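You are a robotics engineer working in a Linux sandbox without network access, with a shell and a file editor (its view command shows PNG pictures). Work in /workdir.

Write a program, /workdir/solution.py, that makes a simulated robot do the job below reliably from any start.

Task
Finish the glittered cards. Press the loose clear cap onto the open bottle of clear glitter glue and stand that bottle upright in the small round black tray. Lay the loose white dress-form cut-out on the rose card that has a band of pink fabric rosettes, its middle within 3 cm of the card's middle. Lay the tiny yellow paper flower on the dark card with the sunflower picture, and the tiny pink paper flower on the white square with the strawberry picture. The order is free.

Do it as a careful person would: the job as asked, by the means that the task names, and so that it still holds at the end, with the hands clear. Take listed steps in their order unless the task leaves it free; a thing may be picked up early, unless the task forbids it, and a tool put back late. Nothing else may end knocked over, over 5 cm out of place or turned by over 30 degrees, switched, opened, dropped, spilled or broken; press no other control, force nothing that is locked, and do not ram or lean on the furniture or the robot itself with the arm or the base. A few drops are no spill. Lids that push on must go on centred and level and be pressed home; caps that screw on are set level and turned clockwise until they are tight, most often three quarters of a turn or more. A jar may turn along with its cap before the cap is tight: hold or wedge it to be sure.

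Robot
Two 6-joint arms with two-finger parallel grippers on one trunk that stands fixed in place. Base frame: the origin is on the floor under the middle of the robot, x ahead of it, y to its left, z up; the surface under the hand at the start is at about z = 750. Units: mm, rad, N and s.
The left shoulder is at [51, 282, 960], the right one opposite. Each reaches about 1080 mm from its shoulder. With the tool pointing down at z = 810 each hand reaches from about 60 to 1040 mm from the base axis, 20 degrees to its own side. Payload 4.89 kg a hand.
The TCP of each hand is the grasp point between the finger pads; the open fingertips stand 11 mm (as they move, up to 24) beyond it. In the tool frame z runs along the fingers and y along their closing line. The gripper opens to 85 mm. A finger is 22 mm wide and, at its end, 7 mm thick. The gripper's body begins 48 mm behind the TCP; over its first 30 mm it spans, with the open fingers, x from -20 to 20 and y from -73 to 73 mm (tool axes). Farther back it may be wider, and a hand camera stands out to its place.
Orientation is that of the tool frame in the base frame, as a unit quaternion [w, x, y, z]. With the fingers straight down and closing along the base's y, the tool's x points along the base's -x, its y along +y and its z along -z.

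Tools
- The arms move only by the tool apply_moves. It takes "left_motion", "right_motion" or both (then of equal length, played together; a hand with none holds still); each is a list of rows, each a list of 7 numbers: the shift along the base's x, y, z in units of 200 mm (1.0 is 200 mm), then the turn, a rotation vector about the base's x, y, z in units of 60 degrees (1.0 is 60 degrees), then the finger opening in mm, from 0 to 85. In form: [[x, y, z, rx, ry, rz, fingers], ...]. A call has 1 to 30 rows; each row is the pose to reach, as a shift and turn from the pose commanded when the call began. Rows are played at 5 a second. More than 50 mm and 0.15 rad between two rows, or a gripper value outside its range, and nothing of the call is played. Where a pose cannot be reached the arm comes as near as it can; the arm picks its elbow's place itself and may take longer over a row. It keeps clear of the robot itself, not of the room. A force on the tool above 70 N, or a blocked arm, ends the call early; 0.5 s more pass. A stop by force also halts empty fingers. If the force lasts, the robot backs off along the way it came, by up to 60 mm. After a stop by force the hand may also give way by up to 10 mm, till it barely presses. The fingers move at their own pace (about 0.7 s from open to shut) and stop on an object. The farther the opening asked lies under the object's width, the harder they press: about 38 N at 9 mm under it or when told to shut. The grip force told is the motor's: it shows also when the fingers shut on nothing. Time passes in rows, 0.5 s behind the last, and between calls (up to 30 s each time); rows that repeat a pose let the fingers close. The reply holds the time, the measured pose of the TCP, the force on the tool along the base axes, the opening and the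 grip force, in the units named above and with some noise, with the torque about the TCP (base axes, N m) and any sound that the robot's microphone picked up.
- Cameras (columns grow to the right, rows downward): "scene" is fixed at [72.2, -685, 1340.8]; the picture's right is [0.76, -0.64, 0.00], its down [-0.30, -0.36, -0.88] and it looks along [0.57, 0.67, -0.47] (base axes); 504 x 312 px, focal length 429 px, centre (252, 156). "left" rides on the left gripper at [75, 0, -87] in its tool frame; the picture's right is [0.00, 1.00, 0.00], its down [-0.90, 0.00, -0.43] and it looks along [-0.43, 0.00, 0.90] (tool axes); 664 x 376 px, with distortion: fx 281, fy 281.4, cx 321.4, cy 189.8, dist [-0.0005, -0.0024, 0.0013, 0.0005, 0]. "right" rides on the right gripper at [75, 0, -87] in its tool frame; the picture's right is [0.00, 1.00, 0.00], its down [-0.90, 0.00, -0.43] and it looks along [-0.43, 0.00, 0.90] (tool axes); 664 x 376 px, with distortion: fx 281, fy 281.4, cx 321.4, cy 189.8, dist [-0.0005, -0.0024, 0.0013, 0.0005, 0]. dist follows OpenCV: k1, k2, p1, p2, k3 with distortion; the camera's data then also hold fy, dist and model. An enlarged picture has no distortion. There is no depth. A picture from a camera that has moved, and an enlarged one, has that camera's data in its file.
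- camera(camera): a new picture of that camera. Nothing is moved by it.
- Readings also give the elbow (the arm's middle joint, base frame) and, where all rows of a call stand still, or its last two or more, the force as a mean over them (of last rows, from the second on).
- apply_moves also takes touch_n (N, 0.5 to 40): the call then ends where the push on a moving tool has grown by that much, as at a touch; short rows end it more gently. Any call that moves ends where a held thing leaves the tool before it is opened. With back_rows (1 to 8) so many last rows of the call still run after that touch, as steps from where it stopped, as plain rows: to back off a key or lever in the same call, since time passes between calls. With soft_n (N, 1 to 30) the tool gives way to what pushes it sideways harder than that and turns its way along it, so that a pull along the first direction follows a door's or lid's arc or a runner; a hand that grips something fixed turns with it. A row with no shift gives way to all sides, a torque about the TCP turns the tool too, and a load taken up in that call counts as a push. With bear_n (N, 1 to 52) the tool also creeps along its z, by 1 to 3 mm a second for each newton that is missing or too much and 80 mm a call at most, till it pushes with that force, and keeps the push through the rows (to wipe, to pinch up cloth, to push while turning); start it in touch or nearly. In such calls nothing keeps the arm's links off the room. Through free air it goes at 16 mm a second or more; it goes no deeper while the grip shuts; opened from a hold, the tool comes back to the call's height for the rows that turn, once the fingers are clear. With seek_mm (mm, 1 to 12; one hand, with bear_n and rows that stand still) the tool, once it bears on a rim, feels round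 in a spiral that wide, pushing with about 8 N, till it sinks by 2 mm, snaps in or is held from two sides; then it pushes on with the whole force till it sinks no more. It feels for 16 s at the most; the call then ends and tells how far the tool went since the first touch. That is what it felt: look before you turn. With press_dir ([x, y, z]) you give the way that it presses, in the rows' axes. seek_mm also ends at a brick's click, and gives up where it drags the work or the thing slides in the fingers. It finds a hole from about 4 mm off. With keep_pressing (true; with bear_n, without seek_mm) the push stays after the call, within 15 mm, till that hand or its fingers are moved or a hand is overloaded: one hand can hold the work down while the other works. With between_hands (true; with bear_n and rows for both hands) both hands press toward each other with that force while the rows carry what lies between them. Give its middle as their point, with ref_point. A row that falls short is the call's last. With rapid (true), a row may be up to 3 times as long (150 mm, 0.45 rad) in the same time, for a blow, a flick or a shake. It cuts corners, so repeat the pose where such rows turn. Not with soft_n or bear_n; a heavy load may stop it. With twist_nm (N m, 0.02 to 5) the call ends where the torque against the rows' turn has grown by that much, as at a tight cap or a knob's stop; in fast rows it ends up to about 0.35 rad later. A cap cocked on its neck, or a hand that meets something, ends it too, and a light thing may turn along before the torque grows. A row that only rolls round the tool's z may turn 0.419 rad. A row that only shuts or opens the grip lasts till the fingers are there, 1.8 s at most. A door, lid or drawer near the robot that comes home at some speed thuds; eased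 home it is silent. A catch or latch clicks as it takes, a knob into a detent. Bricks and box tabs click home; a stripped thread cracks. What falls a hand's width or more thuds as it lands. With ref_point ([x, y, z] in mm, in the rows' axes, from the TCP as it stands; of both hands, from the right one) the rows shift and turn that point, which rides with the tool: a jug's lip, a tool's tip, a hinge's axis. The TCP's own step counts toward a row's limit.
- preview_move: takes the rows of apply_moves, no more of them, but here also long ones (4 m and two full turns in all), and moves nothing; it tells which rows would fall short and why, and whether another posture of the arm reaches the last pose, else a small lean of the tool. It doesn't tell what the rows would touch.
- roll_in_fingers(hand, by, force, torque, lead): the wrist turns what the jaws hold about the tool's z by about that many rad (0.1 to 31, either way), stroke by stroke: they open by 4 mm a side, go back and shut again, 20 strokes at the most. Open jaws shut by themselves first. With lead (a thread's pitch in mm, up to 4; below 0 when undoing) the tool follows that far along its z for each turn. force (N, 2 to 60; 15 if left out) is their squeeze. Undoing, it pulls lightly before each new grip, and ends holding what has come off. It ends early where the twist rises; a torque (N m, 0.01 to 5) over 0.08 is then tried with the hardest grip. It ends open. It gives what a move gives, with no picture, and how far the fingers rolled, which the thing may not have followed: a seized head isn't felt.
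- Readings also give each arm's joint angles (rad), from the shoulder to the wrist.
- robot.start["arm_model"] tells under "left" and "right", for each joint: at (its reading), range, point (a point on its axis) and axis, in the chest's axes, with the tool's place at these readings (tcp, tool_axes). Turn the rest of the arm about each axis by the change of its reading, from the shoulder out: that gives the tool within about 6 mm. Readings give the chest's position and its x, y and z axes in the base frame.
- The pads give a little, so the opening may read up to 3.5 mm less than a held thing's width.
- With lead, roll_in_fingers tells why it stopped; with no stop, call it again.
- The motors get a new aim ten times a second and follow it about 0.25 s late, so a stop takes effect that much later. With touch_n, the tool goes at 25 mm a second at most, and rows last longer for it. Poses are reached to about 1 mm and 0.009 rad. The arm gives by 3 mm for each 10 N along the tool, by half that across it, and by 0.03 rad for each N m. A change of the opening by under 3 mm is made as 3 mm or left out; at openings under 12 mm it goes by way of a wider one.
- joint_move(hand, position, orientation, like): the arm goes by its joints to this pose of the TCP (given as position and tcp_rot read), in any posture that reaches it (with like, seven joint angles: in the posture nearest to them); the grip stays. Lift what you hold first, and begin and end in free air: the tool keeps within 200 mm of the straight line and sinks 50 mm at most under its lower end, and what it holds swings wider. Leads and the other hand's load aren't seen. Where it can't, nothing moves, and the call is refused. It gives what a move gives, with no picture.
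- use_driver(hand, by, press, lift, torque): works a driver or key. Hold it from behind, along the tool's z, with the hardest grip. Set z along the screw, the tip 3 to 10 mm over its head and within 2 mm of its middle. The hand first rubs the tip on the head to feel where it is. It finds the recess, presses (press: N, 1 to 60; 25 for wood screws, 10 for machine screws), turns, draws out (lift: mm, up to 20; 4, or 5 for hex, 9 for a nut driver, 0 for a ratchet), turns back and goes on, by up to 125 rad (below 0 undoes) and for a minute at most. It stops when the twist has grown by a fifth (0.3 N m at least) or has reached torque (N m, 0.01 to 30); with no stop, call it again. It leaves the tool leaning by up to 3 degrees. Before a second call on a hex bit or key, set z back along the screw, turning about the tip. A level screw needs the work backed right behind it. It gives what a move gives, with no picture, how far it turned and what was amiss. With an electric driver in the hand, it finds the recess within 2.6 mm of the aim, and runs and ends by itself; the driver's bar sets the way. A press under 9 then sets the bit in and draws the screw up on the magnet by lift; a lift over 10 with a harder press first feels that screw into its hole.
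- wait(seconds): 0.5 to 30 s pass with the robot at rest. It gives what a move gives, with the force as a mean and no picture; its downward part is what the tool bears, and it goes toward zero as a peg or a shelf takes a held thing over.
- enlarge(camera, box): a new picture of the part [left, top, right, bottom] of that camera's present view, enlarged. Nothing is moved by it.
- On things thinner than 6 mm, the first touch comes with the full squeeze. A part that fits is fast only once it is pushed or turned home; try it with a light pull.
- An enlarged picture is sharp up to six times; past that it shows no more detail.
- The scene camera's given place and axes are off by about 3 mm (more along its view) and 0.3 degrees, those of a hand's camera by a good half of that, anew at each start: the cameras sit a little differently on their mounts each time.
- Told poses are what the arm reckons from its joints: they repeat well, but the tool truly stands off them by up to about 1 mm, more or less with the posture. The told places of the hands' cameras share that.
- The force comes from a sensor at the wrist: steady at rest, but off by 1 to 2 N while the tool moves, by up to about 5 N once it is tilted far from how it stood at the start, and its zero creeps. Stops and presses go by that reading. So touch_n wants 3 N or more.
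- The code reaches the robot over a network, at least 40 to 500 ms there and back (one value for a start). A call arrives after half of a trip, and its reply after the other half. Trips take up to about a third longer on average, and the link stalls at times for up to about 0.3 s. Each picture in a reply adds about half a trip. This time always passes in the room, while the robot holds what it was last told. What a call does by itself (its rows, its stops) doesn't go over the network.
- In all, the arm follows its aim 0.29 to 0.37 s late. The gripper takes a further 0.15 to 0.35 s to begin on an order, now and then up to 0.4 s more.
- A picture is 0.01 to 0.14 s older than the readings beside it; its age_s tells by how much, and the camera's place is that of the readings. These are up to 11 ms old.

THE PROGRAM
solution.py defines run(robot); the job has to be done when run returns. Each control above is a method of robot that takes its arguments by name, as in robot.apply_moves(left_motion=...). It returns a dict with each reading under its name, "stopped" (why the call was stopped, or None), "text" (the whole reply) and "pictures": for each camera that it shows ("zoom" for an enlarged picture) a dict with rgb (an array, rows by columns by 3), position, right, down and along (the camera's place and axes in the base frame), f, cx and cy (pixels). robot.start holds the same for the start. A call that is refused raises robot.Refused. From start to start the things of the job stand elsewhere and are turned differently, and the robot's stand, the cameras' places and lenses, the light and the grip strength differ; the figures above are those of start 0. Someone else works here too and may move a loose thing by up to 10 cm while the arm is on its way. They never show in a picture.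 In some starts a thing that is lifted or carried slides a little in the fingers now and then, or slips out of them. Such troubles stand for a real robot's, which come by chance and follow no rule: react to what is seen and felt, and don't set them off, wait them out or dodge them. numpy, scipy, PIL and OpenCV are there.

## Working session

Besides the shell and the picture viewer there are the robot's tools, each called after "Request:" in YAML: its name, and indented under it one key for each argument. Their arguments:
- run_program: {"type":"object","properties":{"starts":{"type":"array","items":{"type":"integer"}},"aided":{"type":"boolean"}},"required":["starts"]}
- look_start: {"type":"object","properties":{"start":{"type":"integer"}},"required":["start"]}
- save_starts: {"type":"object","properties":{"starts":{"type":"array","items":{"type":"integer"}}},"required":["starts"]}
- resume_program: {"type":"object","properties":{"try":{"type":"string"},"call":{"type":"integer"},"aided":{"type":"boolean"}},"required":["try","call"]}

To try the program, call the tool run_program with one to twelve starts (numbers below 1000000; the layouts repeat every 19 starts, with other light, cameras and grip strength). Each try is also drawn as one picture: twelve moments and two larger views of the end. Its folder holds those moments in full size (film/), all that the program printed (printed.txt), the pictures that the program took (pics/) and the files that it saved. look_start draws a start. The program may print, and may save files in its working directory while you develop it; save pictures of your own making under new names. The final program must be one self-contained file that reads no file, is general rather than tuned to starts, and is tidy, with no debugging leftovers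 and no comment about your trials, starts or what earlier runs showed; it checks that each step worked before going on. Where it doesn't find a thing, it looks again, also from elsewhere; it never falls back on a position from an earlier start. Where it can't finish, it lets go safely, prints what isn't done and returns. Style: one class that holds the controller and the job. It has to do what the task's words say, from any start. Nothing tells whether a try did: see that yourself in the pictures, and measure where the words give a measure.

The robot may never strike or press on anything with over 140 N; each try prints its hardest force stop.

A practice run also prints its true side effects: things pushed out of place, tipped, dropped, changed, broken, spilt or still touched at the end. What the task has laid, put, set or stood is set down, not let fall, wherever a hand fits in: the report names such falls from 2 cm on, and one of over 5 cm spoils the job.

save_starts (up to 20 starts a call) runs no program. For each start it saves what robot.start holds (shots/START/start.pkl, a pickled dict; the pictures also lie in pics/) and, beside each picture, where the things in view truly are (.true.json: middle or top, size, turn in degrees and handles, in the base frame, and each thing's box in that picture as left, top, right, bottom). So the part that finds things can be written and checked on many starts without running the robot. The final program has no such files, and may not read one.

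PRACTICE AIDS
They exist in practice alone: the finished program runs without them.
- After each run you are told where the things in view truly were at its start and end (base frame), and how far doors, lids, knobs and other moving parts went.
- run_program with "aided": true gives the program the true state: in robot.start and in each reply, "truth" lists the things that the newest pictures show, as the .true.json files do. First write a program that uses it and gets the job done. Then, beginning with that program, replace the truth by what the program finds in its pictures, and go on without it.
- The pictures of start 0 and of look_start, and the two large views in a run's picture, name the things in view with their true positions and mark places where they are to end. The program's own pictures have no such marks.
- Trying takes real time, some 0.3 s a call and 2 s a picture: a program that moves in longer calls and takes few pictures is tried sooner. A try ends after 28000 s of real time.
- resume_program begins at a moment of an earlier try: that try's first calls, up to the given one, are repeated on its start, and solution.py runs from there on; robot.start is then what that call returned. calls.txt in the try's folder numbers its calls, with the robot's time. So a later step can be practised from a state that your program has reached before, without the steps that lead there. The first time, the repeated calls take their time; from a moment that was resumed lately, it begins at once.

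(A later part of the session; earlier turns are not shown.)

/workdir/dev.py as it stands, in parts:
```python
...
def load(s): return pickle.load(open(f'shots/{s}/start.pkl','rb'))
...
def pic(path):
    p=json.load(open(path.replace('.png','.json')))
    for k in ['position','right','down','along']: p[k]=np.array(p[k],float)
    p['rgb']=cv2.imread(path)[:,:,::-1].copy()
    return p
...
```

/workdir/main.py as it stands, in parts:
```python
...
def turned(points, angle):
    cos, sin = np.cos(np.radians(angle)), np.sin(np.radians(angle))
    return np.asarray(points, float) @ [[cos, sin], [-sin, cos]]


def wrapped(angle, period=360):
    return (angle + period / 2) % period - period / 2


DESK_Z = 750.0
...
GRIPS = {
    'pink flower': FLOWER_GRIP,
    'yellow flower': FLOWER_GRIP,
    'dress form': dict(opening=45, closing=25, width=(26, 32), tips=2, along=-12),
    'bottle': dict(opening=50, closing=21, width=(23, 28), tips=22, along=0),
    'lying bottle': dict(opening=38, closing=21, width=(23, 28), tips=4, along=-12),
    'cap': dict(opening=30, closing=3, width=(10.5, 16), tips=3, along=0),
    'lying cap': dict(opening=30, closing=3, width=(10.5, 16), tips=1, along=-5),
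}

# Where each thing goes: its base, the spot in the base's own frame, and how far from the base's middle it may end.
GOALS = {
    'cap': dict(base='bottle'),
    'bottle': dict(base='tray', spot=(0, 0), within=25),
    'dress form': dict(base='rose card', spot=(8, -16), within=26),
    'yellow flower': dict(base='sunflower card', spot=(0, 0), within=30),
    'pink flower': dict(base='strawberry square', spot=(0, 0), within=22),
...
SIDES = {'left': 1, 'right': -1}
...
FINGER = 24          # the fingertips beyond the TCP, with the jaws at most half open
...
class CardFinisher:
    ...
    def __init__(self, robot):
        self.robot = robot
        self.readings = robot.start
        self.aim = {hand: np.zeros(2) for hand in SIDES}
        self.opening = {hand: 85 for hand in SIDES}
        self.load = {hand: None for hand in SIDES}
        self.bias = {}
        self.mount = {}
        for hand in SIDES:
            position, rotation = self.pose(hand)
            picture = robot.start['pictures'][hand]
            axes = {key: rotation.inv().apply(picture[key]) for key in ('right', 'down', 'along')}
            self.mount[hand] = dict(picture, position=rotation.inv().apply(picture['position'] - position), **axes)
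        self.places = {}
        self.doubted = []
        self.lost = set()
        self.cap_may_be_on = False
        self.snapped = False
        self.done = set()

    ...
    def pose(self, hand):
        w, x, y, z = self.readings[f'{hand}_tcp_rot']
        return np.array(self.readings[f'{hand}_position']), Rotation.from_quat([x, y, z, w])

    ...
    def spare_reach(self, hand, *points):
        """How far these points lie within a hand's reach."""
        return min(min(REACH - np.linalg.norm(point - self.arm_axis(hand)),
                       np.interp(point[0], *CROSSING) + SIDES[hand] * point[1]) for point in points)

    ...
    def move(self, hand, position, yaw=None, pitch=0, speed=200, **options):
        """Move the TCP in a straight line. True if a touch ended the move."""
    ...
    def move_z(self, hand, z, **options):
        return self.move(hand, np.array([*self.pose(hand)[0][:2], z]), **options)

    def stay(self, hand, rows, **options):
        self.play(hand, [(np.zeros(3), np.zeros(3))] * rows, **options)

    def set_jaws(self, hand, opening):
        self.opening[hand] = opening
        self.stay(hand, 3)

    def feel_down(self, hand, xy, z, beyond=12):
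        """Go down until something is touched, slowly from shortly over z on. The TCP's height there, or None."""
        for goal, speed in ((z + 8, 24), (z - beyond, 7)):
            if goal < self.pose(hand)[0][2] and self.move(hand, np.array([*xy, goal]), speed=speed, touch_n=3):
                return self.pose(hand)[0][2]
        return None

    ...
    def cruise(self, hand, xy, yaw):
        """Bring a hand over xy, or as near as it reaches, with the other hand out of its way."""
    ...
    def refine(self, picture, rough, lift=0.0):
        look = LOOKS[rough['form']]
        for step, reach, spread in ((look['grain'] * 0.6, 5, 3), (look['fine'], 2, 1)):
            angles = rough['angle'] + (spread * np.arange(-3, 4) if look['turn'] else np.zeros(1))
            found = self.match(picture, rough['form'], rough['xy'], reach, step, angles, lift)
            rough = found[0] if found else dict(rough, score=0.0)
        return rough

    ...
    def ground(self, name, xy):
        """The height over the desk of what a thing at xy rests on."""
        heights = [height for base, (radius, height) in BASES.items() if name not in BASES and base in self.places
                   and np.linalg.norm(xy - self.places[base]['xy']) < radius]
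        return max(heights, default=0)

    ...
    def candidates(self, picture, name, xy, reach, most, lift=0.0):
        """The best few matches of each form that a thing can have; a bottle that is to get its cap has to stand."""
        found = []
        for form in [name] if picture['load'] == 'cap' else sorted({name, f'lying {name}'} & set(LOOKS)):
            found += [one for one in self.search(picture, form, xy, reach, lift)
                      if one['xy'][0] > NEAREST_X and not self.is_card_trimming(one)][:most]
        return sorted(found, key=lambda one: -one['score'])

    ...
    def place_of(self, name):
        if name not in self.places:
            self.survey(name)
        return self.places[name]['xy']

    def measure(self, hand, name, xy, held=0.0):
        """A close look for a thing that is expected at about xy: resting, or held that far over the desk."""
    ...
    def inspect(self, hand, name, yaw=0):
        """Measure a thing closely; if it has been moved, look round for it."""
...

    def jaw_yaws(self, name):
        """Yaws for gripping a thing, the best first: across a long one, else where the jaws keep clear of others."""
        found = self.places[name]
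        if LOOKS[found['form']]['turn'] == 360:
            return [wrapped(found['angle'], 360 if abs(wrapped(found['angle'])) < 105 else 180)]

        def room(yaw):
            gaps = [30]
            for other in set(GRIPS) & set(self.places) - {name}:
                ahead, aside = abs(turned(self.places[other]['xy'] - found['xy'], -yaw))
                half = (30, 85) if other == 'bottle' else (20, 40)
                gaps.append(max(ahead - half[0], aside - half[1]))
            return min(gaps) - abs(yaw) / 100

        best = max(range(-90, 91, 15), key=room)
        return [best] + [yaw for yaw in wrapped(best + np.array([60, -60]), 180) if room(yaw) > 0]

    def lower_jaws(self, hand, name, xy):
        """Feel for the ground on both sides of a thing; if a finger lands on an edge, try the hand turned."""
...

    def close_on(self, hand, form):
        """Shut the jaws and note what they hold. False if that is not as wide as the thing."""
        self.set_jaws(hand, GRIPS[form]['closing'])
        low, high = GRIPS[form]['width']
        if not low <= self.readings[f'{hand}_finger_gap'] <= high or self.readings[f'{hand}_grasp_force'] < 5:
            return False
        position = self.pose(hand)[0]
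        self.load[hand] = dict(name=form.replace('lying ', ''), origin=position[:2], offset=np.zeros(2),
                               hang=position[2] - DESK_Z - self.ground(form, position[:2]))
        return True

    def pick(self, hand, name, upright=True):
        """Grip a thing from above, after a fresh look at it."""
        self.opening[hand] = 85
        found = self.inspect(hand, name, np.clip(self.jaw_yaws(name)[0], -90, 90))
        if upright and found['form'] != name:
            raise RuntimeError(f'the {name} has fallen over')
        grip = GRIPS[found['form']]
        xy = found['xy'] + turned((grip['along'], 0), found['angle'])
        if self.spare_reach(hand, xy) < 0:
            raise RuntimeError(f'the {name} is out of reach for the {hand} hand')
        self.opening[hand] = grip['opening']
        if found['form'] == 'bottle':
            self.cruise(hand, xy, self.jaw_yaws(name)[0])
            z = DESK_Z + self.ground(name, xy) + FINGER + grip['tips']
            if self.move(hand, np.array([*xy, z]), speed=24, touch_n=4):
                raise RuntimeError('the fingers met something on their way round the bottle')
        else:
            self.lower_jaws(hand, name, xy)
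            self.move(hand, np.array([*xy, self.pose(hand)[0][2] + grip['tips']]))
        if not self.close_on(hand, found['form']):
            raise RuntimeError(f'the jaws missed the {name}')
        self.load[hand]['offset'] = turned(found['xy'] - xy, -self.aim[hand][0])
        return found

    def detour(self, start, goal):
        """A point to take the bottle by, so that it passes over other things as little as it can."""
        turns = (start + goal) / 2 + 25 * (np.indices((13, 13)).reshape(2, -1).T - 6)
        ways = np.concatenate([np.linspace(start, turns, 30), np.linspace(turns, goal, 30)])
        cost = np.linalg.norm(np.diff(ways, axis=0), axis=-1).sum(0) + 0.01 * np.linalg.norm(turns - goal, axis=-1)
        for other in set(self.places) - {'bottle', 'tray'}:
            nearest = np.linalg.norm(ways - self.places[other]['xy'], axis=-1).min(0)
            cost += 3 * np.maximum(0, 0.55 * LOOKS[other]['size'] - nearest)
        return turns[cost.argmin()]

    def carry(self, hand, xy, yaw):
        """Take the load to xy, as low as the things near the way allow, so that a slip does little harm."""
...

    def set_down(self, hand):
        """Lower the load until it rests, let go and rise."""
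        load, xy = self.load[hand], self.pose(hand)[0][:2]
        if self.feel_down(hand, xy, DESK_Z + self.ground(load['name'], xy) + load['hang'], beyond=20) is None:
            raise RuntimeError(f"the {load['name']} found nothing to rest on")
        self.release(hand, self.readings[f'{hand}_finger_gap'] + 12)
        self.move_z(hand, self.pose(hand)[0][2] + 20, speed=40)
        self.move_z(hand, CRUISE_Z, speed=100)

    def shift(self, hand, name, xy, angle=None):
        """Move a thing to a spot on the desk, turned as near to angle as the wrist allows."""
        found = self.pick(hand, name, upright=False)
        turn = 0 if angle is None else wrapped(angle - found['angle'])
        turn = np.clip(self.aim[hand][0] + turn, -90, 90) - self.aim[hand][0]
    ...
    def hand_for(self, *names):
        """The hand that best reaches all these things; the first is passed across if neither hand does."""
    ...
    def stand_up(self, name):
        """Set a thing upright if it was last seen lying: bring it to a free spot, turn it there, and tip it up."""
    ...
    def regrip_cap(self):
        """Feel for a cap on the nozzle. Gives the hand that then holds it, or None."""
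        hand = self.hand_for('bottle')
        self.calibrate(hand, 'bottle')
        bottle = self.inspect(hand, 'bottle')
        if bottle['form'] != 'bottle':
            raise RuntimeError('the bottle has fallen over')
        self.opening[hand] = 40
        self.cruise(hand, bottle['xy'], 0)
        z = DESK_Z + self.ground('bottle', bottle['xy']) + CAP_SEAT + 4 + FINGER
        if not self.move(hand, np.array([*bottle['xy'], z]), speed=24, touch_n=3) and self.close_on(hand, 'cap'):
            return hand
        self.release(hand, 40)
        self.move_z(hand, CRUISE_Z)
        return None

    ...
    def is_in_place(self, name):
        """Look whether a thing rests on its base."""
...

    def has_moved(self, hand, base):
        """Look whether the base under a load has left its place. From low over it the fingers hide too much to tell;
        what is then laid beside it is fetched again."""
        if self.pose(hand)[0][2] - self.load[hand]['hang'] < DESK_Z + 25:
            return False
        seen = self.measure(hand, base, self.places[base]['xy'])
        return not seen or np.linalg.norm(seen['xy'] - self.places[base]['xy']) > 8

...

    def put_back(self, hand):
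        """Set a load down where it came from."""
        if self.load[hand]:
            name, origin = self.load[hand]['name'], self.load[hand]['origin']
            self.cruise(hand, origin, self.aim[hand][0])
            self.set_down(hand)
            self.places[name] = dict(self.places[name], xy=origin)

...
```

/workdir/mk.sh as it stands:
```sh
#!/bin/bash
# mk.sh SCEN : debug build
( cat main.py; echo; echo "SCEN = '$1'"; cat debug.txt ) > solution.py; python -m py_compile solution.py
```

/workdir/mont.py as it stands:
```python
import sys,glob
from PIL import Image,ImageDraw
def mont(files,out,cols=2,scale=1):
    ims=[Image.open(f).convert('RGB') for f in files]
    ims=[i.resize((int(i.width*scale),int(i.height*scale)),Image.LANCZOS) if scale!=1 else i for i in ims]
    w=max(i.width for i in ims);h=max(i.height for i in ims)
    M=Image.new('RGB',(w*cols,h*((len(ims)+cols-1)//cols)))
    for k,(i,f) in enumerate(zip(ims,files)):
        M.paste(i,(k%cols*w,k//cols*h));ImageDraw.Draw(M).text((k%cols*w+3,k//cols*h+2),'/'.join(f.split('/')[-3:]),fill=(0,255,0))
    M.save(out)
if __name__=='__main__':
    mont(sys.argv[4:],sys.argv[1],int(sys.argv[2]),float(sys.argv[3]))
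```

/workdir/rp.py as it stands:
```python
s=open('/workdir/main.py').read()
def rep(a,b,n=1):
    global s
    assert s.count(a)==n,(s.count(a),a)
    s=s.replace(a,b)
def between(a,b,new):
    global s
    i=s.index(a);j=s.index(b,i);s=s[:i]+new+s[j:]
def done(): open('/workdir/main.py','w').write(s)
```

View /tmp/a.png

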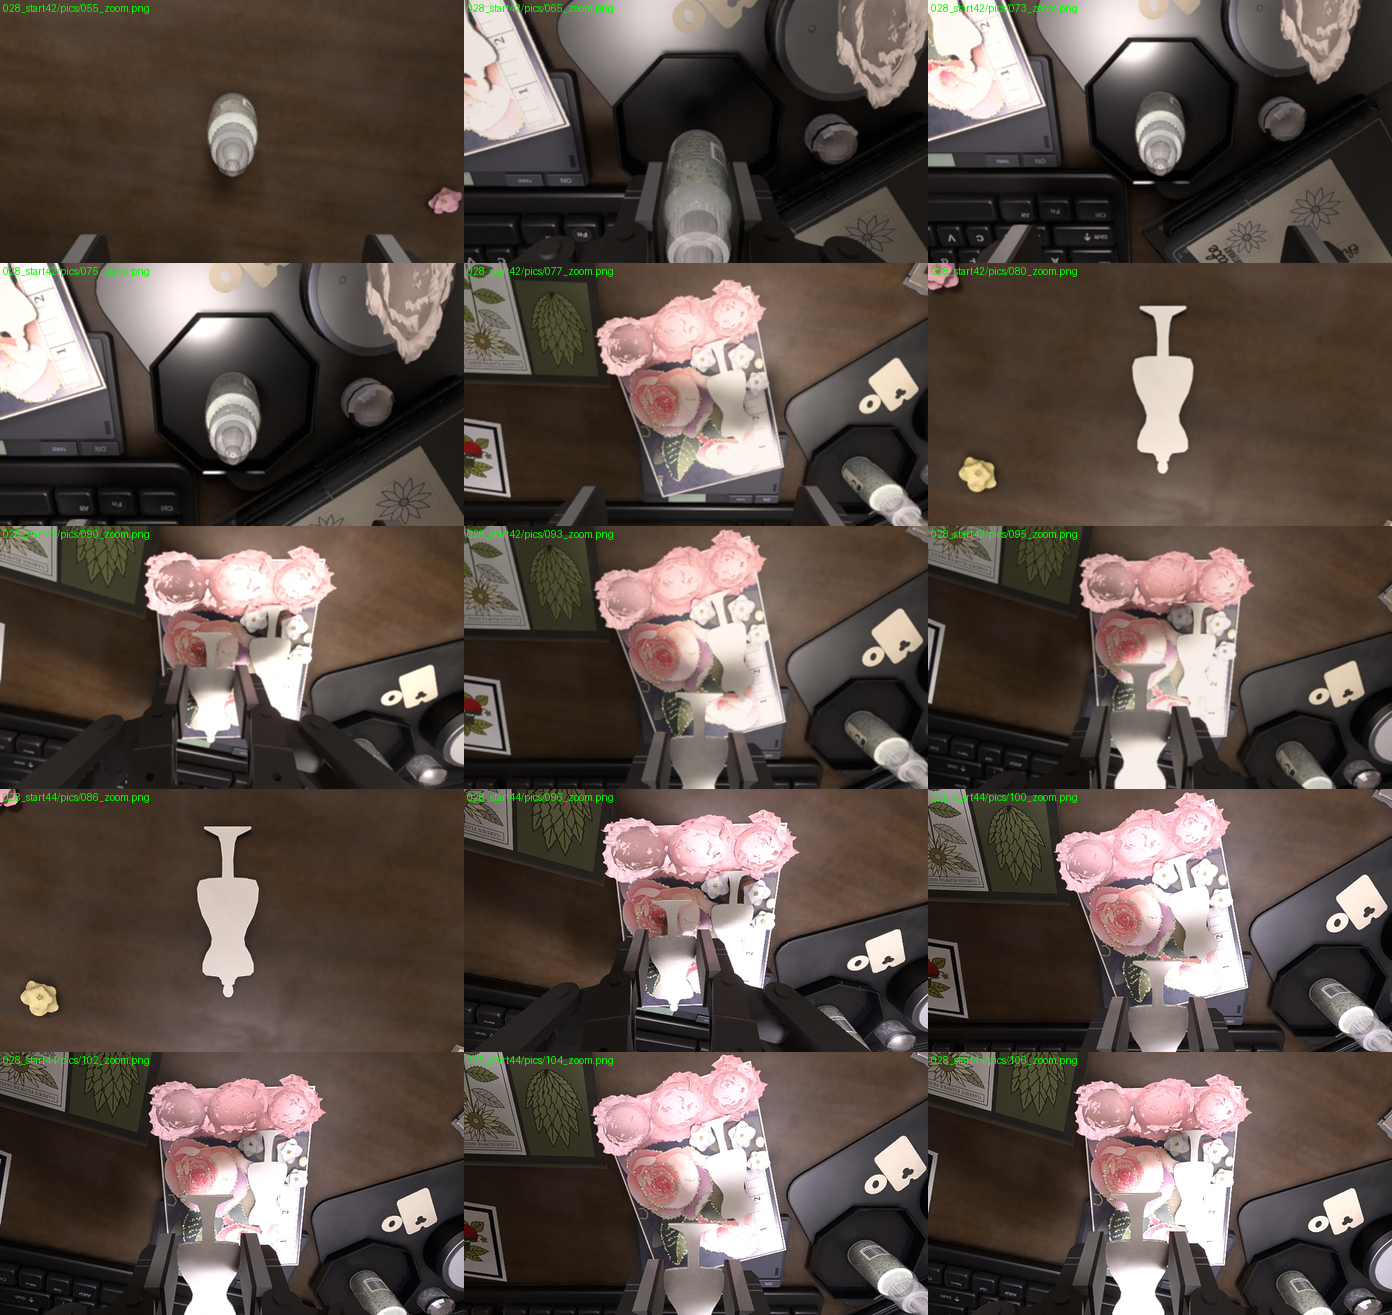

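```bash
cd /workdir; A=runs/028_start42/pics; B=runs/028_start44/pics; python mont.py /tmp/a.png 3 0.7 $A/{114,116}_zoom.png $A/118_left.png $A/{121,123,125,127,138,140}_zoom.png $B/{121,123}_zoom.png $B/125_right.png $B/{128,130,158}_zoom.png; cat > off.py <<'E'
# offline scoring of recorded pictures with the current main.py
import importlib,sys,numpy as np
from dev import *
import main
from main import *
class Off(CardFinisher):
    def __init__(s): s.places={}; s.bias={}; s.doubted=[]
def score(o,p,name,xy,reach=22,most=3):
    lift=o.ground(name,np.array(xy))
    c=o.candidates(p,name,np.array(xy,float),reach,most,lift)
    return [(f['form'],f['xy'].round(0).tolist(),round(f['angle']),round(float(r['score']),2),round(float(f['score']),2)) for r in c for f in [o.refine(p,r,lift)]]
E
python - <<'E'
from off import *
for r,card,ns,ls in (('028_start42',(725,28),(114,116,121,123,125,127,131,133,136,138,140),(90,93,95,97)),('028_start44',(725,-22),(121,123,128,130,134,136,138,141,143,145,156,158),(96,100,102,104))):
    o=Off(); o.places['rose card']=dict(form='rose card',xy=np.array(card,float),angle=15)
    for n in ls:
        p=pic(f'runs/{r}/pics/{n:03d}_zoom.png'); p.update(gap=29,load='dress form'); print(r,n,score(o,p,'rose card',card)[:1])
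    for n in ns:
        p=pic(f'runs/{r}/pics/{n:03d}_zoom.png'); p.update(gap=85,load=None); print(r,n,p['position'].round(0),round(p['f']),score(o,p,'dress form',np.add(card,(12,-14)))[:2])
E
```

```text
028_start42 90 [('rose card', [724.0, 29.0], 18, 0.5, 0.39)]
028_start42 93 [('rose card', [725.0, 28.0], 17, 0.71, 0.64)]
028_start42 95 [('rose card', [725.0, 26.0], 16, 0.54, 0.52)]
028_start42 97 [('rose card', [725.0, 28.0], 15, 0.7, 0.66)]
028_start42 114 [683.  14. 964.] 589 [('dress form', [759.0, 28.0], 0, 0.56, 0.69), ('dress form', [717.0, 31.0], 88, 0.42, 0.23)]
028_start42 116 [706.  27. 963.] 587 [('dress form', [759.0, 28.0], 0, 0.59, 0.71), ('dress form', [735.0, 22.0], 180, 0.48, 0.3)]
028_start42 121 [716.  29. 963.] 587 [('dress form', [759.0, 28.0], 0, 0.69, 0.78), ('dress form', [749.0, 26.0], 198, 0.45, 0.34)]
028_start42 123 [703.  27. 963.] 586 [('dress form', [759.0, 28.0], 0, 0.62, 0.73), ('dress form', [735.0, 22.0], 178, 0.49, 0.3)]
028_start42 125 [719.  27. 963.] 587 [('dress form', [759.0, 28.0], 0, 0.71, 0.78), ('dress form', [744.0, 28.0], 181, 0.48, 0.27)]
028_start42 127 [703.  27. 963.] 584 [('dress form', [759.0, 28.0], 0, 0.62, 0.73), ('dress form', [735.0, 22.0], 180, 0.49, 0.31)]
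028_start42 131 [719.  79. 963.] 584 [('dress form', [759.0, 27.0], -1, 0.77, 0.81), ('dress form', [748.0, 25.0], 196, 0.48, 0.31)]
028_start42 133 [704.  82. 962.] 580 [('dress form', [759.0, 27.0], -1, 0.78, 0.81), ('dress form', [735.0, 26.0], 182, 0.45, 0.25)]
028_start42 136 [671.  27. 963.] 386 [('dress form', [759.0, 28.0], 0, 0.65, 0.76), ('dress form', [713.0, 30.0], 80, 0.43, 0.29)]
028_start42 138 [672.  28. 963.] 386 [('dress form', [759.0, 28.0], 0, 0.64, 0.73), ('dress form', [714.0, 31.0], 78, 0.44, 0.29)]
028_start42 140 [704.  28. 963.] 589 [('dress form', [759.0, 28.0], 0, 0.6, 0.72), ('dress form', [735.0, 22.0], 177, 0.49, 0.32)]
028_start44 96 [('rose card', [704.0, -15.0], 105, 0.46, 0.4)]
028_start44 100 [('rose card', [725.0, -26.0], 15, 0.68, 0.61)]
028_start44 102 [('rose card', [717.0, -13.0], 30, 0.58, 0.4)]
028_start44 104 [('rose card', [725.0, -26.0], 15, 0.66, 0.62)]
028_start44 121 [680. -38. 963.] 586 [('dress form', [758.0, -23.0], 1, 0.6, 0.66), ('dress form', [712.0, -20.0], 78, 0.41, 0.28)]
028_start44 123 [702. -23. 963.] 586 [('dress form', [757.0, -23.0], 1, 0.63, 0.69), ('dress form', [732.0, -26.0], 190, 0.51, 0.29)]
028_start44 128 [726. -22. 962.] 587 [('dress form', [757.0, -23.0], 0, 0.66, 0.73), ('dress form', [737.0, -27.0], 196, 0.43, 0.0)]
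028_start44 130 [701. -23. 962.] 584 [('dress form', [757.0, -24.0], 1, 0.63, 0.71), ('dress form', [731.0, -27.0], 190, 0.5, 0.29)]
028_start44 134 [731.  26. 963.] 586 [('dress form', [756.0, -25.0], 0, 0.79, 0.83), ('dress form', [746.0, -27.0], 198, 0.41, 0.29)]
028_start44 136 [679.  17. 963.] 583 [('dress form', [757.0, -25.0], 0, 0.8, 0.75), ('dress form', [733.0, -25.0], 180, 0.36, 0.2)]
028_start44 138 [702.  31. 962.] 586 [('dress form', [756.0, -25.0], 0, 0.79, 0.77), ('dress form', [733.0, -26.0], 182, 0.37, 0.2)]
028_start44 141 [668. -24. 962.] 386 [('dress form', [757.0, -23.0], 1, 0.63, 0.65), ('dress form', [711.0, -20.0], 80, 0.34, 0.29)]
028_start44 143 [669. -22. 963.] 387 [('dress form', [758.0, -24.0], 1, 0.65, 0.7), ('dress form', [712.0, -20.0], 78, 0.34, 0.27)]
028_start44 145 [700. -24. 962.] 586 [('dress form', [757.0, -23.0], 1, 0.63, 0.69), ('dress form', [732.0, -26.0], 190, 0.5, 0.29)]
028_start44 156 [729.  26. 963.] 584 [('dress form', [756.0, -25.0], 0, 0.79, 0.82), ('dress form', [746.0, -27.0], 198, 0.42, 0.27)]
028_start44 158 [702.  30. 963.] 586 [('dress form', [756.0, -25.0], 0, 0.79, 0.79), ('dress form', [739.0, -28.0], 200, 0.37, 0.22)]
```

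View /tmp/a.png

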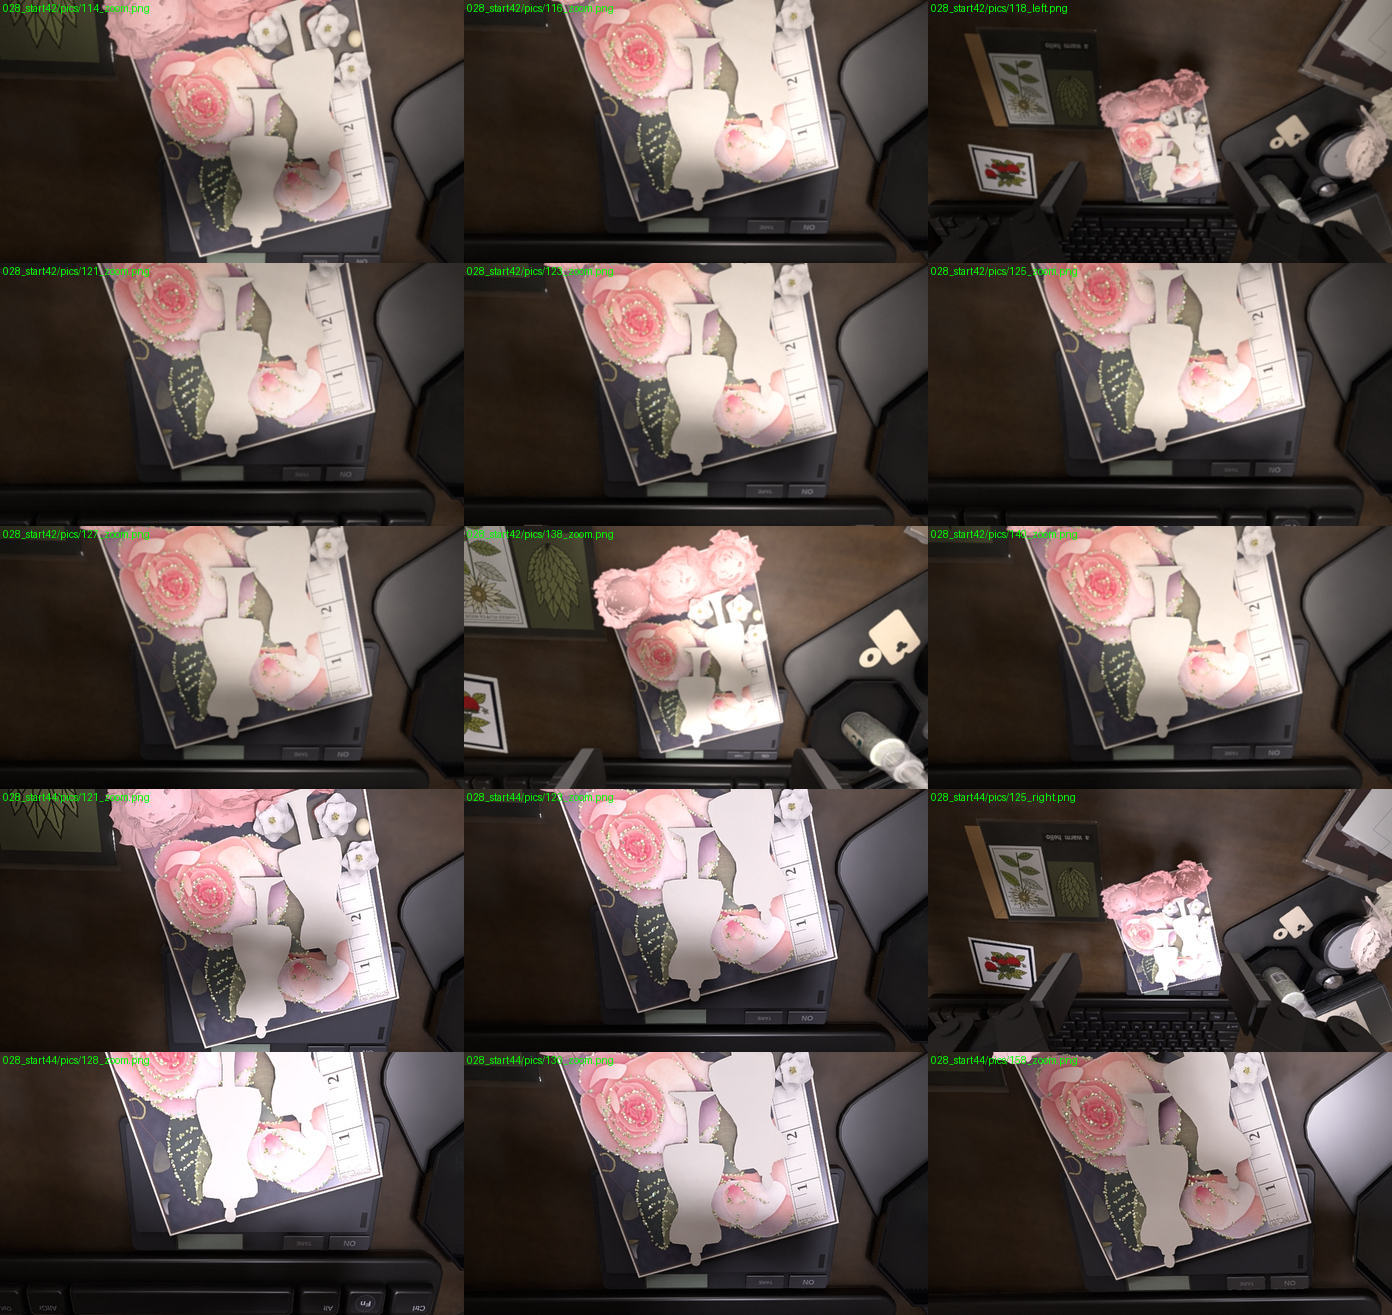

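```bash
cd /workdir; cat > exp5.txt <<'E'

class Exp(CardFinisher):
    def __init__(self, robot):
        self.robot=robot; self.readings=robot.start; self.aim={h:np.zeros(2) for h in SIDES}; self.opening={h:50 for h in SIDES}; self.load={h:None for h in SIDES}; self.snapped=False; self.places={}; self.last={}
    def true(self,name='dress form'):
        t=[t for t in self.readings.get('truth') or [] if name in t['name']]
        if t: self.last[name]=(np.array(t[0]['centre']), t[0]['yaw']+90, t[0]['tilt'])
        return self.last.get(name)
    def work(self):
        f=open('log.txt','w'); rng=np.random.default_rng(SEED); h='right'
        self.stay(h,1)
        for i in range(N):
            c,a,t=self.true(); k=self.true('rose card')
            print('dress',turned(c[:2]-k[0][:2],-k[1]).round(),c[2],'yaw',round(a-k[1]),'tilt',t,'card',k[0],k[1],file=f,flush=True)
            got=False
            for j,(along,opening,closing,tips) in enumerate(CONF):
                c,a,t=self.true(); yaw=wrapped(a,180)
                xy=c[:2]+turned((along,0),a)+rng.uniform(-1,1,2)
                self.opening[h]=opening
                try:
                    self.move(h,np.array([*xy,802]),yaw)
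                    z=self.feel_down(h,xy,785,beyond=20)
                    self.move(h,np.array([*xy,z+tips]))
                    self.set_jaws(h,closing)
                    g=self.readings['right_finger_gap'],self.readings['right_grasp_force'],self.readings['right_contact_force'][2]
                    self.move_z(h,803,speed=50)
                    got=self.readings['right_grasp_force']>5
                    print('   ',CONF[j],z,g,got,self.true()[0][2],self.true()[2],file=f,flush=True)
                except RuntimeError as err:
                    print('   ',CONF[j],z,'err',str(err)[-40:],file=f,flush=True)
                if got: break
                self.set_jaws(h,opening); self.move_z(h,803,speed=50)
            if not got: print('dead',file=f,flush=True); break
            while True:
                o=rng.uniform((-20,-45),(40,45))
                if np.hypot(*o)>24: break
            yaw=rng.uniform(-40,40)
            xy=k[0][:2]+turned(o,k[1])+turned((along,0),yaw+a-self.aim[h][0])
            self.move(h,np.array([*xy,806]),yaw)
            self.feel_down(h,xy,790,beyond=20)
            self.set_jaws(h,45); self.move_z(h,810,speed=50)
def run(robot): Exp(robot).work()
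E
( cat main.py; echo "SEED=1; N=10; CONF=[(-12,45,25,2),(-12,37,25,0.5),(24,35,22,0.5),(8,34,20,0.5),(-12,37,25,-2),(24,35,22,-2)]"; cat exp5.txt ) > solution.py; python -m py_compile solution.py; python - <<'E'
import json
for t in json.load(open('/workdir/shots/2/pics/000_scene.true.json'))['things']:
    if 'dress' in t['name'] or 'rose' in t['name'] or 'flap' in t['name']: print(t)
E
```

```text
{'name': 'chipboard dress form', 'centre': [488.0, 80.0, 752.0], 'size': [29.0, 84.0, 3.0], 'yaw': -90.0, 'tilt': 0, 'foot_top_z': [750.0, 753.0], 'box': [172, 141, 202, 155]}
{'name': 'rose card', 'centre': [775.0, 28.0, 758.0], 'size': [108.0, 140.0, 1.0], 'yaw': -74.0, 'tilt': 5, 'foot_top_z': [750.0, 766.0]}
{'name': 'blush rosette', 'centre': [772.0, 240.0, 786.0], 'corners': [[805.0, 241.0, 785.0], [806.0, 252.0, 782.0], [733.0, 236.0, 775.0], [734.0, 232.0, 775.0]], 'top_z': 796.0, 'box': [231, 75, 252, 92]}
{'name': 'cream rosette', 'centre': [736.0, 273.0, 767.0], 'corners': [[760.0, 287.0, 764.0], [729.0, 298.0, 764.0], [711.0, 256.0, 764.0], [748.0, 252.0, 768.0]], 'top_z': 779.0, 'box': [220, 78, 236, 92]}
```

Request:
resume_program:
  try: "028_start44"
  call: 94
  aided: true

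```text
start 44: the program ran to its end; ended at 487 s after 155 calls; force stops 0; side effects: none; picture: runs/029_start44/film.png
truly, at the start (base frame, mm): glitter glue bottle middle [464.0, -351.0, 791.0], turned 151.0 degrees; paint tray top [784.0, 117.0, 757.0], turned -90.0 degrees; chipboard dress form middle [438.0, 30.0, 752.0], turned -90.0 degrees; rose card middle [725.0, -22.0, 758.0], turned -74.0 degrees; paper flower middle [480.0, -70.0, 753.0], turned -90.0 degrees; sunflower card middle [658.0, -149.0, 751.0], turned -92.0 degrees; paper flower middle [380.0, -70.0, 753.0], turned -90.0 degrees; strawberry card topper middle [776.0, -234.0, 750.0], turned -100.0 degrees; paper pad middle [564.0, 196.0, 752.0], turned -110.0 degrees; blush rosette middle [722.0, 190.0, 786.0]; card kit pack middle [612.0, 221.0, 756.0], turned -110.0 degrees; powder jar lid middle [728.0, 180.0, 776.0], turned -90.0 degrees; left trim rosette middle [661.0, -1.0, 760.0]; chipboard tag middle [710.0, 126.0, 756.0], turned -90.0 degrees; cream rosette middle [686.0, 223.0, 767.0]; chipboard ring middle [725.0, 113.0, 756.0], turned -90.0 degrees
truly, at the end (base frame, mm): glitter glue bottle middle [784.0, 117.0, 798.0], turned 151.0 degrees; paint tray top [784.0, 117.0, 757.0], turned -90.0 degrees; chipboard dress form middle [738.0, -48.0, 765.0], turned -61.0 degrees; paper flower middle [480.0, -70.0, 753.0], turned -90.0 degrees; sunflower card middle [660.0, -150.0, 751.0], turned -92.0 degrees; strawberry card topper middle [776.0, -234.0, 750.0], turned -100.0 degrees; letter scale middle [787.0, -16.0, 755.0], turned -90.0 degrees; front flap middle [710.0, -53.0, 759.0], turned to -0.0 degrees (shut 0.0, open 175.0); scale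 tare key middle [816.0, 11.0, 760.0], slid to -0.0 (shut 0.0, open 1.0); space key middle [843.0, -48.0, 770.0], slid to -0.0 (shut 0.0, open 3.0); scale on key middle [816.0, 35.0, 760.0], slid to -0.0 (shut 0.0, open 1.0); alt key middle [843.0, 25.0, 770.0], slid to -0.0 (shut 0.0, open 3.0); left trim rosette middle [649.0, -36.0, 760.0]; middle trim rosette middle [658.0, -73.0, 761.0]; v key middle [863.0, -23.0, 770.0], slid to -0.0 (shut 0.0, open 3.0); b key middle [863.0, -42.0, 770.0], slid to -0.0 (shut 0.0, open 3.0)
truly, parts that move: punch lever turns from 0 (shut) to 20 (open) degrees: -0 at the start, -0 to -0 on the way, -0 at the end; punch ram slides from 0 (shut) to 16 (open) mm: -0 at the start, -0 to -0 on the way, -0 at the end; control key slides from 0 (shut) to 3 (open) mm: -0 at the start, -0 to -0 on the way, -0 at the end; fn key slides from 0 (shut) to 3 (open) mm: -0 at the start, -0 to -0 on the way, -0 at the end; shift key slides from 0 (shut) to 3 (open) mm: -0 at the start, -0 to -0 on the way, -0 at the end; scale on key slides from 0 (shut) to 1 (open) mm: -0 at the start, -0 to -0 on the way, -0 at the end; front flap turns from 0 (shut) to 175 (open) degrees: -0 at the start, -0 to -0 on the way, -0 at the end; caps lock key slides from 0 (shut) to 3 (open) mm: -0 at the start, -0 to -0 on the way, -0 at the end
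```

```bash
cd /workdir; cat runs/029_start44/log.txt
```

```text
dress [ 29. -11.] 764.0 yaw -15 tilt 5 card [726. -20. 758.] 16.0
    (-12, 45, 25, 2) 787.5 (25.7, 1.2, 1.0) False 764.0 5
    (-12, 37, 25, 0.5) 788.8 (25.7, 0.4, 2.6) False 764.0 5
    (24, 35, 22, 0.5) 786.5 (26.5, 16.9, 0.0) True 780.0 0
dress [31. -6.] 765.0 yaw -12 tilt 4 card [726. -22. 758.] 16.0
    (-12, 45, 25, 2) 787.5 (25.7, 0.1, 1.3) False 765.0 5
    (-12, 37, 25, 0.5) 788.5 (24.8, 0.5, 3.4) False 765.0 5
    (24, 35, 22, 0.5) 786.5 (26.5, 17.7, 2.1) True 780.0 4
dress [ 12. -25.] 775.0 yaw 2 tilt 50 card [727. -25. 758.] 19.0
    (-12, 45, 25, 2) 785.1 (25.7, 0.7, 1.3) False 770.0 32
    (-12, 37, 25, 0.5) 784.4 (25.7, 0.9, 2.0) False 770.0 51
    (24, 35, 22, 0.5) 784.3 (25.7, 16.6, 1.4) True 782.0 12
dress [58. 39.] 764.0 yaw -9 tilt 4 card [706. -48. 757.] 14.0
    (-12, 45, 25, 2) 784.8 (24.8, 0.0, 4.9) False 764.0 4
    (-12, 37, 25, 0.5) 787.1 (25.1, 0.1, 4.4) False 764.0 4
    (24, 35, 22, 0.5) 786.3 (26.5, 17.3, 2.0) True 779.0 0
dress [26.  7.] 764.0 yaw 21 tilt 13 card [708. -46. 757.] 14.0
    (-12, 45, 25, 2) 784.7 (25.7, 0.3, 3.8) False 765.0 16
    (-12, 37, 25, 0.5) 786.5 (25.7, 0.7, 3.6) False 765.0 16
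    (24, 35, 22, 0.5) 786.3 (21.9, 0.1, 5.4) False 766.0 12
    (8, 34, 20, 0.5) 787.8 err e commanded pose is now the measured one
    (-12, 37, 25, -2) 786.6 err e commanded pose is now the measured one
    (24, 35, 22, -2) 786.8 err e commanded pose is now the measured one
dead
```

```bash
cd /workdir; cat > ev10.py <<'E'
from off import *
import glob,os,re
from multiprocessing import Pool
def job(a):
    r,f,name,xy,ang,load,gap=a
    o=Off(); p=pic(f); p.update(gap=gap,load=load); rng=np.random.default_rng(0)
    t=o.refine(p,dict(form=name,xy=np.array(xy),angle=ang))
    fs=[o.refine(p,dict(form=name,xy=np.array(xy)+turned((d,0),rng.uniform(0,360)),angle=ang))['score'] for d in (15,15,15,25,25,25,50,50,50,90,90)]
    return r,os.path.basename(f),name,round(p['position'][2]),round(float(t['score']),2),(t['xy']-xy).round(0).tolist(),np.round([max(fs[:3]),max(fs[3:6]),max(fs[6:])],2).tolist()
jobs=[]
for r in sorted(glob.glob('runs/02[78]_*')):
    s=int(r.split('start')[1]); d=off(s%19)[:2]
    for f in sorted(glob.glob(r+'/pics/*zoom.png')):
        p=json.load(open(f.replace('.png','.json'))); P=np.array(p['position'])
        if 885<P[2]<905 and np.linalg.norm(P[:2]-d-(753,-11))<25: jobs.append((r[5:],f,'rose card',np.array([825.,28])+d,15,'dress form',29))
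        if 905<P[2]<935 and np.linalg.norm(P[:2]-d-(809,167))<25: jobs.append((r[5:],f,'tray',np.array([884.,167])+d,0,'bottle',25))
with Pool(6) as P:
    for x in sorted(P.map(job,jobs),key=lambda x:x[2]): print(*x)
E
python ev10.py
```

```text
027_start20 092_zoom.png rose card 897 0.56 [-2.0, -0.0] [0.52, 0.36, 0.0]
027_start22 106_zoom.png rose card 896 0.42 [2.0, -2.0] [0.4399999976158142, 0.3700000047683716, 0.019999999552965164]
027_start29 093_zoom.png rose card 897 0.61 [-2.0, -0.0] [0.5400000214576721, 0.36000001430511475, 0.10999999940395355]
027_start34 093_zoom.png rose card 896 0.48 [2.0, -2.0] [0.43, 0.36, 0.0]
028_start40 091_zoom.png rose card 898 0.62 [-4.0, -0.0] [0.53, 0.0, 0.0]
028_start41 092_zoom.png rose card 898 0.47 [2.0, -2.0] [0.4399999976158142, 0.3400000035762787, 0.07999999821186066]
028_start42 090_zoom.png rose card 897 0.4 [0.0, -2.0] [0.4099999964237213, 0.3400000035762787, 0.05999999865889549]
028_start42 339_zoom.png rose card 901 0.47 [-2.0, -2.0] [0.4699999988079071, 0.3700000047683716, 0.05999999865889549]
028_start43 095_zoom.png rose card 896 0.6 [-2.0, 0.0] [0.56, 0.0, 0.16]
028_start44 096_zoom.png rose card 896 0.32 [-2.0, -2.0] [0.39, 0.38, 0.01]
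028_start45 089_zoom.png rose card 896 0.51 [0.0, -2.0] [0.48, 0.0, 0.08]
028_start46 090_zoom.png rose card 896 0.6 [-2.0, -0.0] [0.5299999713897705, 0.36000001430511475, 0.10999999940395355]
028_start47 091_zoom.png rose card 897 0.67 [-4.0, 2.0] [0.5799999833106995, 0.3499999940395355, 0.12999999523162842]
028_start48 096_zoom.png rose card 896 0.65 [0.0, -2.0] [0.49000000953674316, 0.27000001072883606, 0.1899999976158142]
028_start49 092_zoom.png rose card 897 0.56 [-2.0, -2.0] [0.4399999976158142, 0.33000001311302185, 0.10999999940395355]
027_start20 067_zoom.png tray 919 0.84 [-1.0, 0.0] [0.0, 0.0, 0.0]
027_start22 064_zoom.png tray 918 0.81 [0.0, 0.0] [0.0, 0.0, 0.0]
027_start29 064_zoom.png tray 918 0.83 [0.0, 1.0] [0.0, 0.0, 0.0]
027_start34 064_zoom.png tray 919 0.77 [-2.0, -1.0] [0.0, 0.0, 0.0]
028_start40 066_zoom.png tray 920 0.81 [-2.0, 0.0] [0.0, 0.0, 0.0]
028_start41 067_zoom.png tray 919 0.81 [0.0, 0.0] [0.0, 0.0, 0.0]
028_start42 065_zoom.png tray 919 0.8 [-1.0, 0.0] [0.0, 0.0, 0.0]
028_start43 066_zoom.png tray 919 0.82 [0.0, 0.0] [0.0, 0.0, 0.0]
028_start44 067_zoom.png tray 919 0.81 [-1.0, 1.0] [0.0, 0.0, 0.0]
028_start45 064_zoom.png tray 919 0.77 [0.0, -1.0] [0.0, 0.0, 0.0]
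028_start46 065_zoom.png tray 920 0.83 [-4.0, 1.0] [0.0, 0.0, 0.0]
028_start47 067_zoom.png tray 920 0.78 [-2.0, 1.0] [0.0, 0.0, 0.0]
028_start48 067_zoom.png tray 919 0.79 [-1.0, -1.0] [0.0, 0.0, 0.0]
028_start49 067_zoom.png tray 919 0.82 [-2.0, -1.0] [0.0, 0.0, 0.0]
```

```bash
cd /workdir; python - <<'E'
from rp import *
rep("""    'lying cap': dict(opening=30, closing=3, width=(10.5, 16), tips=1, along=-5),
}
""","""    'lying cap': dict(opening=30, closing=3, width=(10.5, 16), tips=1, along=-5),
}
# The grip to change to after a miss: the dress form by its bust, if something beside its hips keeps the fingers up.
OTHER_GRIPS = {'dress form': dict(opening=35, closing=22, width=(23.5, 29), tips=0.5, along=24)}
""")
rep("""        self.doubted = []
""","""        self.doubted = []
        self.regripped = set()
""")
between("    def close_on(self","    def detour",'''    def close_on(self, hand, name, grip):
        """Shut the jaws and note what they hold. False if that is not as wide as the thing."""
        self.set_jaws(hand, grip['closing'])
        low, high = grip['width']
        if not low <= self.readings[f'{hand}_finger_gap'] <= high or self.readings[f'{hand}_grasp_force'] < 5:
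            return False
        position = self.pose(hand)[0]
        self.load[hand] = dict(name=name, origin=position[:2], offset=np.zeros(2),
                               hang=position[2] - DESK_Z - self.ground(name, position[:2]))
        return True

    def pick(self, hand, name, upright=True):
        """Grip a thing from above, after a fresh look at it."""
        self.opening[hand] = 85
        found = self.inspect(hand, name, np.clip(self.jaw_yaws(name)[0], -90, 90))
        if upright and found['form'] != name:
            raise RuntimeError(f'the {name} has fallen over')
        grip = OTHER_GRIPS[name] if name in self.changed_grip else GRIPS[found['form']]
        xy = found['xy'] + turned((grip['along'], 0), found['angle'])
        if self.spare_reach(hand, xy) < 0:
            raise RuntimeError(f'the {name} is out of reach for the {hand} hand')
        self.opening[hand] = grip['opening']
        if found['form'] == 'bottle':
            self.cruise(hand, xy, self.jaw_yaws(name)[0])
            z = DESK_Z + self.ground(name, xy) + FINGER + grip['tips']
            if self.move(hand, np.array([*xy, z]), speed=24, touch_n=4):
                raise RuntimeError('the fingers met something on their way round the bottle')
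        else:
            self.lower_jaws(hand, name, xy)
            self.move(hand, np.array([*xy, self.pose(hand)[0][2] + grip['tips']]))
        self.changed_grip ^= {name} & set(OTHER_GRIPS)
        if not self.close_on(hand, name, grip):
            raise RuntimeError(f'the jaws missed the {name}')
        self.changed_grip.discard(name)
        self.load[hand]['offset'] = turned(found['xy'] - xy, -self.aim[hand][0])
        return found

''')
rep("self.regripped = set()","self.changed_grip = set()")
rep("if not self.close_on(hand, found['form']):","if not self.close_on(hand, name, grip):")
rep("""        if not self.move(hand, np.array([*bottle['xy'], z]), speed=24, touch_n=3) and self.close_on(hand, 'cap'):
""","""        blocked = self.move(hand, np.array([*bottle['xy'], z]), speed=24, touch_n=3)
        if not blocked and self.close_on(hand, 'cap', GRIPS['cap']):
""")
between("    def has_moved(self","    def put_back",'''    def may_have_moved(self, hand, base):
        """Look whether the base under a load is still in its place. From low over it the fingers hide too much to
        tell; what is then laid beside it is fetched again."""
        if self.pose(hand)[0][2] - self.load[hand]['hang'] < DESK_Z + 25:
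            return False
        seen = self.measure(hand, base, self.places[base]['xy'])
        return not seen or np.linalg.norm(seen['xy'] - self.places[base]['xy']) > 8

    def target(self, name):
        """The spot on its base where a thing is to rest, and the hand's yaw for it."""
        base = self.places[GOALS[name]['base']]
        yaw = wrapped(base['angle'], 180) if name == 'dress form' else 0
        return base['xy'] + turned(GOALS[name]['spot'], base['angle']), yaw

    def deliver(self, name):
        """Take a thing to its base and set it down there, unless it is seen to be there."""
        base = GOALS[name]['base']
        self.stand_up(name)
        distance = np.linalg.norm(self.place_of(name) - self.place_of(base))
        if distance < GOALS[name]['within'] and self.is_in_place(name):
            return
        hand = self.hand_for(name, base)
        self.inspect(hand, base)
        found = self.pick(hand, name)
        self.carry(hand, *self.target(name))
        if self.may_have_moved(hand, base):
            self.inspect(hand, base)
            self.carry(hand, *self.target(name))
        spot, yaw = self.target(name)
        self.places[name] = dict(found, xy=spot, angle=yaw)
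        self.set_down(hand)
        if not self.is_in_place(name):
            raise RuntimeError(f'the {name} is not seen on the {base}')

''')
done()
E
grep -n "close_on" main.py; awk 'length>120 {print FILENAME": "FNR": "length}' main.py
```

```text
596:    def close_on(self, hand, name, grip):
627:        if not self.close_on(hand, name, grip):
707:        if not self.close_on(hand, name, grip):
771:        if not blocked and self.close_on(hand, 'cap', GRIPS['cap']):
```

```bash
cd /workdir; python - <<'E'
from rp import *
rep("self.changed_grip = set()","self.misses = dict.fromkeys(GOALS, 0)")
rep("grip = OTHER_GRIPS[name] if name in self.changed_grip else GRIPS[found['form']]","grip = OTHER_GRIPS[name] if name in OTHER_GRIPS and self.misses[name] % 2 else GRIPS[found['form']]")
rep("""        self.changed_grip ^= {name} & set(OTHER_GRIPS)
        if not self.close_on(hand, name, grip):
            raise RuntimeError(f'the jaws missed the {name}')
        self.changed_grip.discard(name)
""","""        if not self.close_on(hand, name, grip):
            self.misses[name] += 1
            raise RuntimeError(f'the jaws missed the {name}')
""")
done()
s=open('debug.txt').read()
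s=s.replace("""    def jaw_yaws(self, name):""","""    def set_down(self, hand):
        if self.load[hand]['name'] == 'dress form' and self.once('dressoff'):
            b = self.places['rose card']
            while True:
                o = self.rng.uniform((-45, -45), (38, 45))
                if np.hypot(*o) > 30: break
            self.move_z(hand, 815)
            yaw = self.rng.uniform(-30, 40); xy = b['xy'] + turned(o, b['angle'])
            self.log('OFF', o, yaw)
            self.move(hand, np.array([*(xy - turned(self.load[hand]['offset'], yaw)), 815]), yaw)
            self.places['dress form'] = dict(self.places['dress form'], xy=xy, angle=yaw)
        super().set_down(hand)
    def jaw_yaws(self, name):""")
s=s.replace("""        if name == 'dress form' and 'short' in self.todo:""","""        if name == 'dress form' and 'short' in self.todo or name == 'yellow flower' and 'dressonly' in self.todo:""")
s=s.replace("""        self.rng = np""","""        if 'dressonly' in self.todo: self.done |= {'cap', 'bottle'}
        self.rng = np""")
open('debug.txt','w').write(s)
E
./mk.sh dressoff,dressonly
```

```text
(no output)
```

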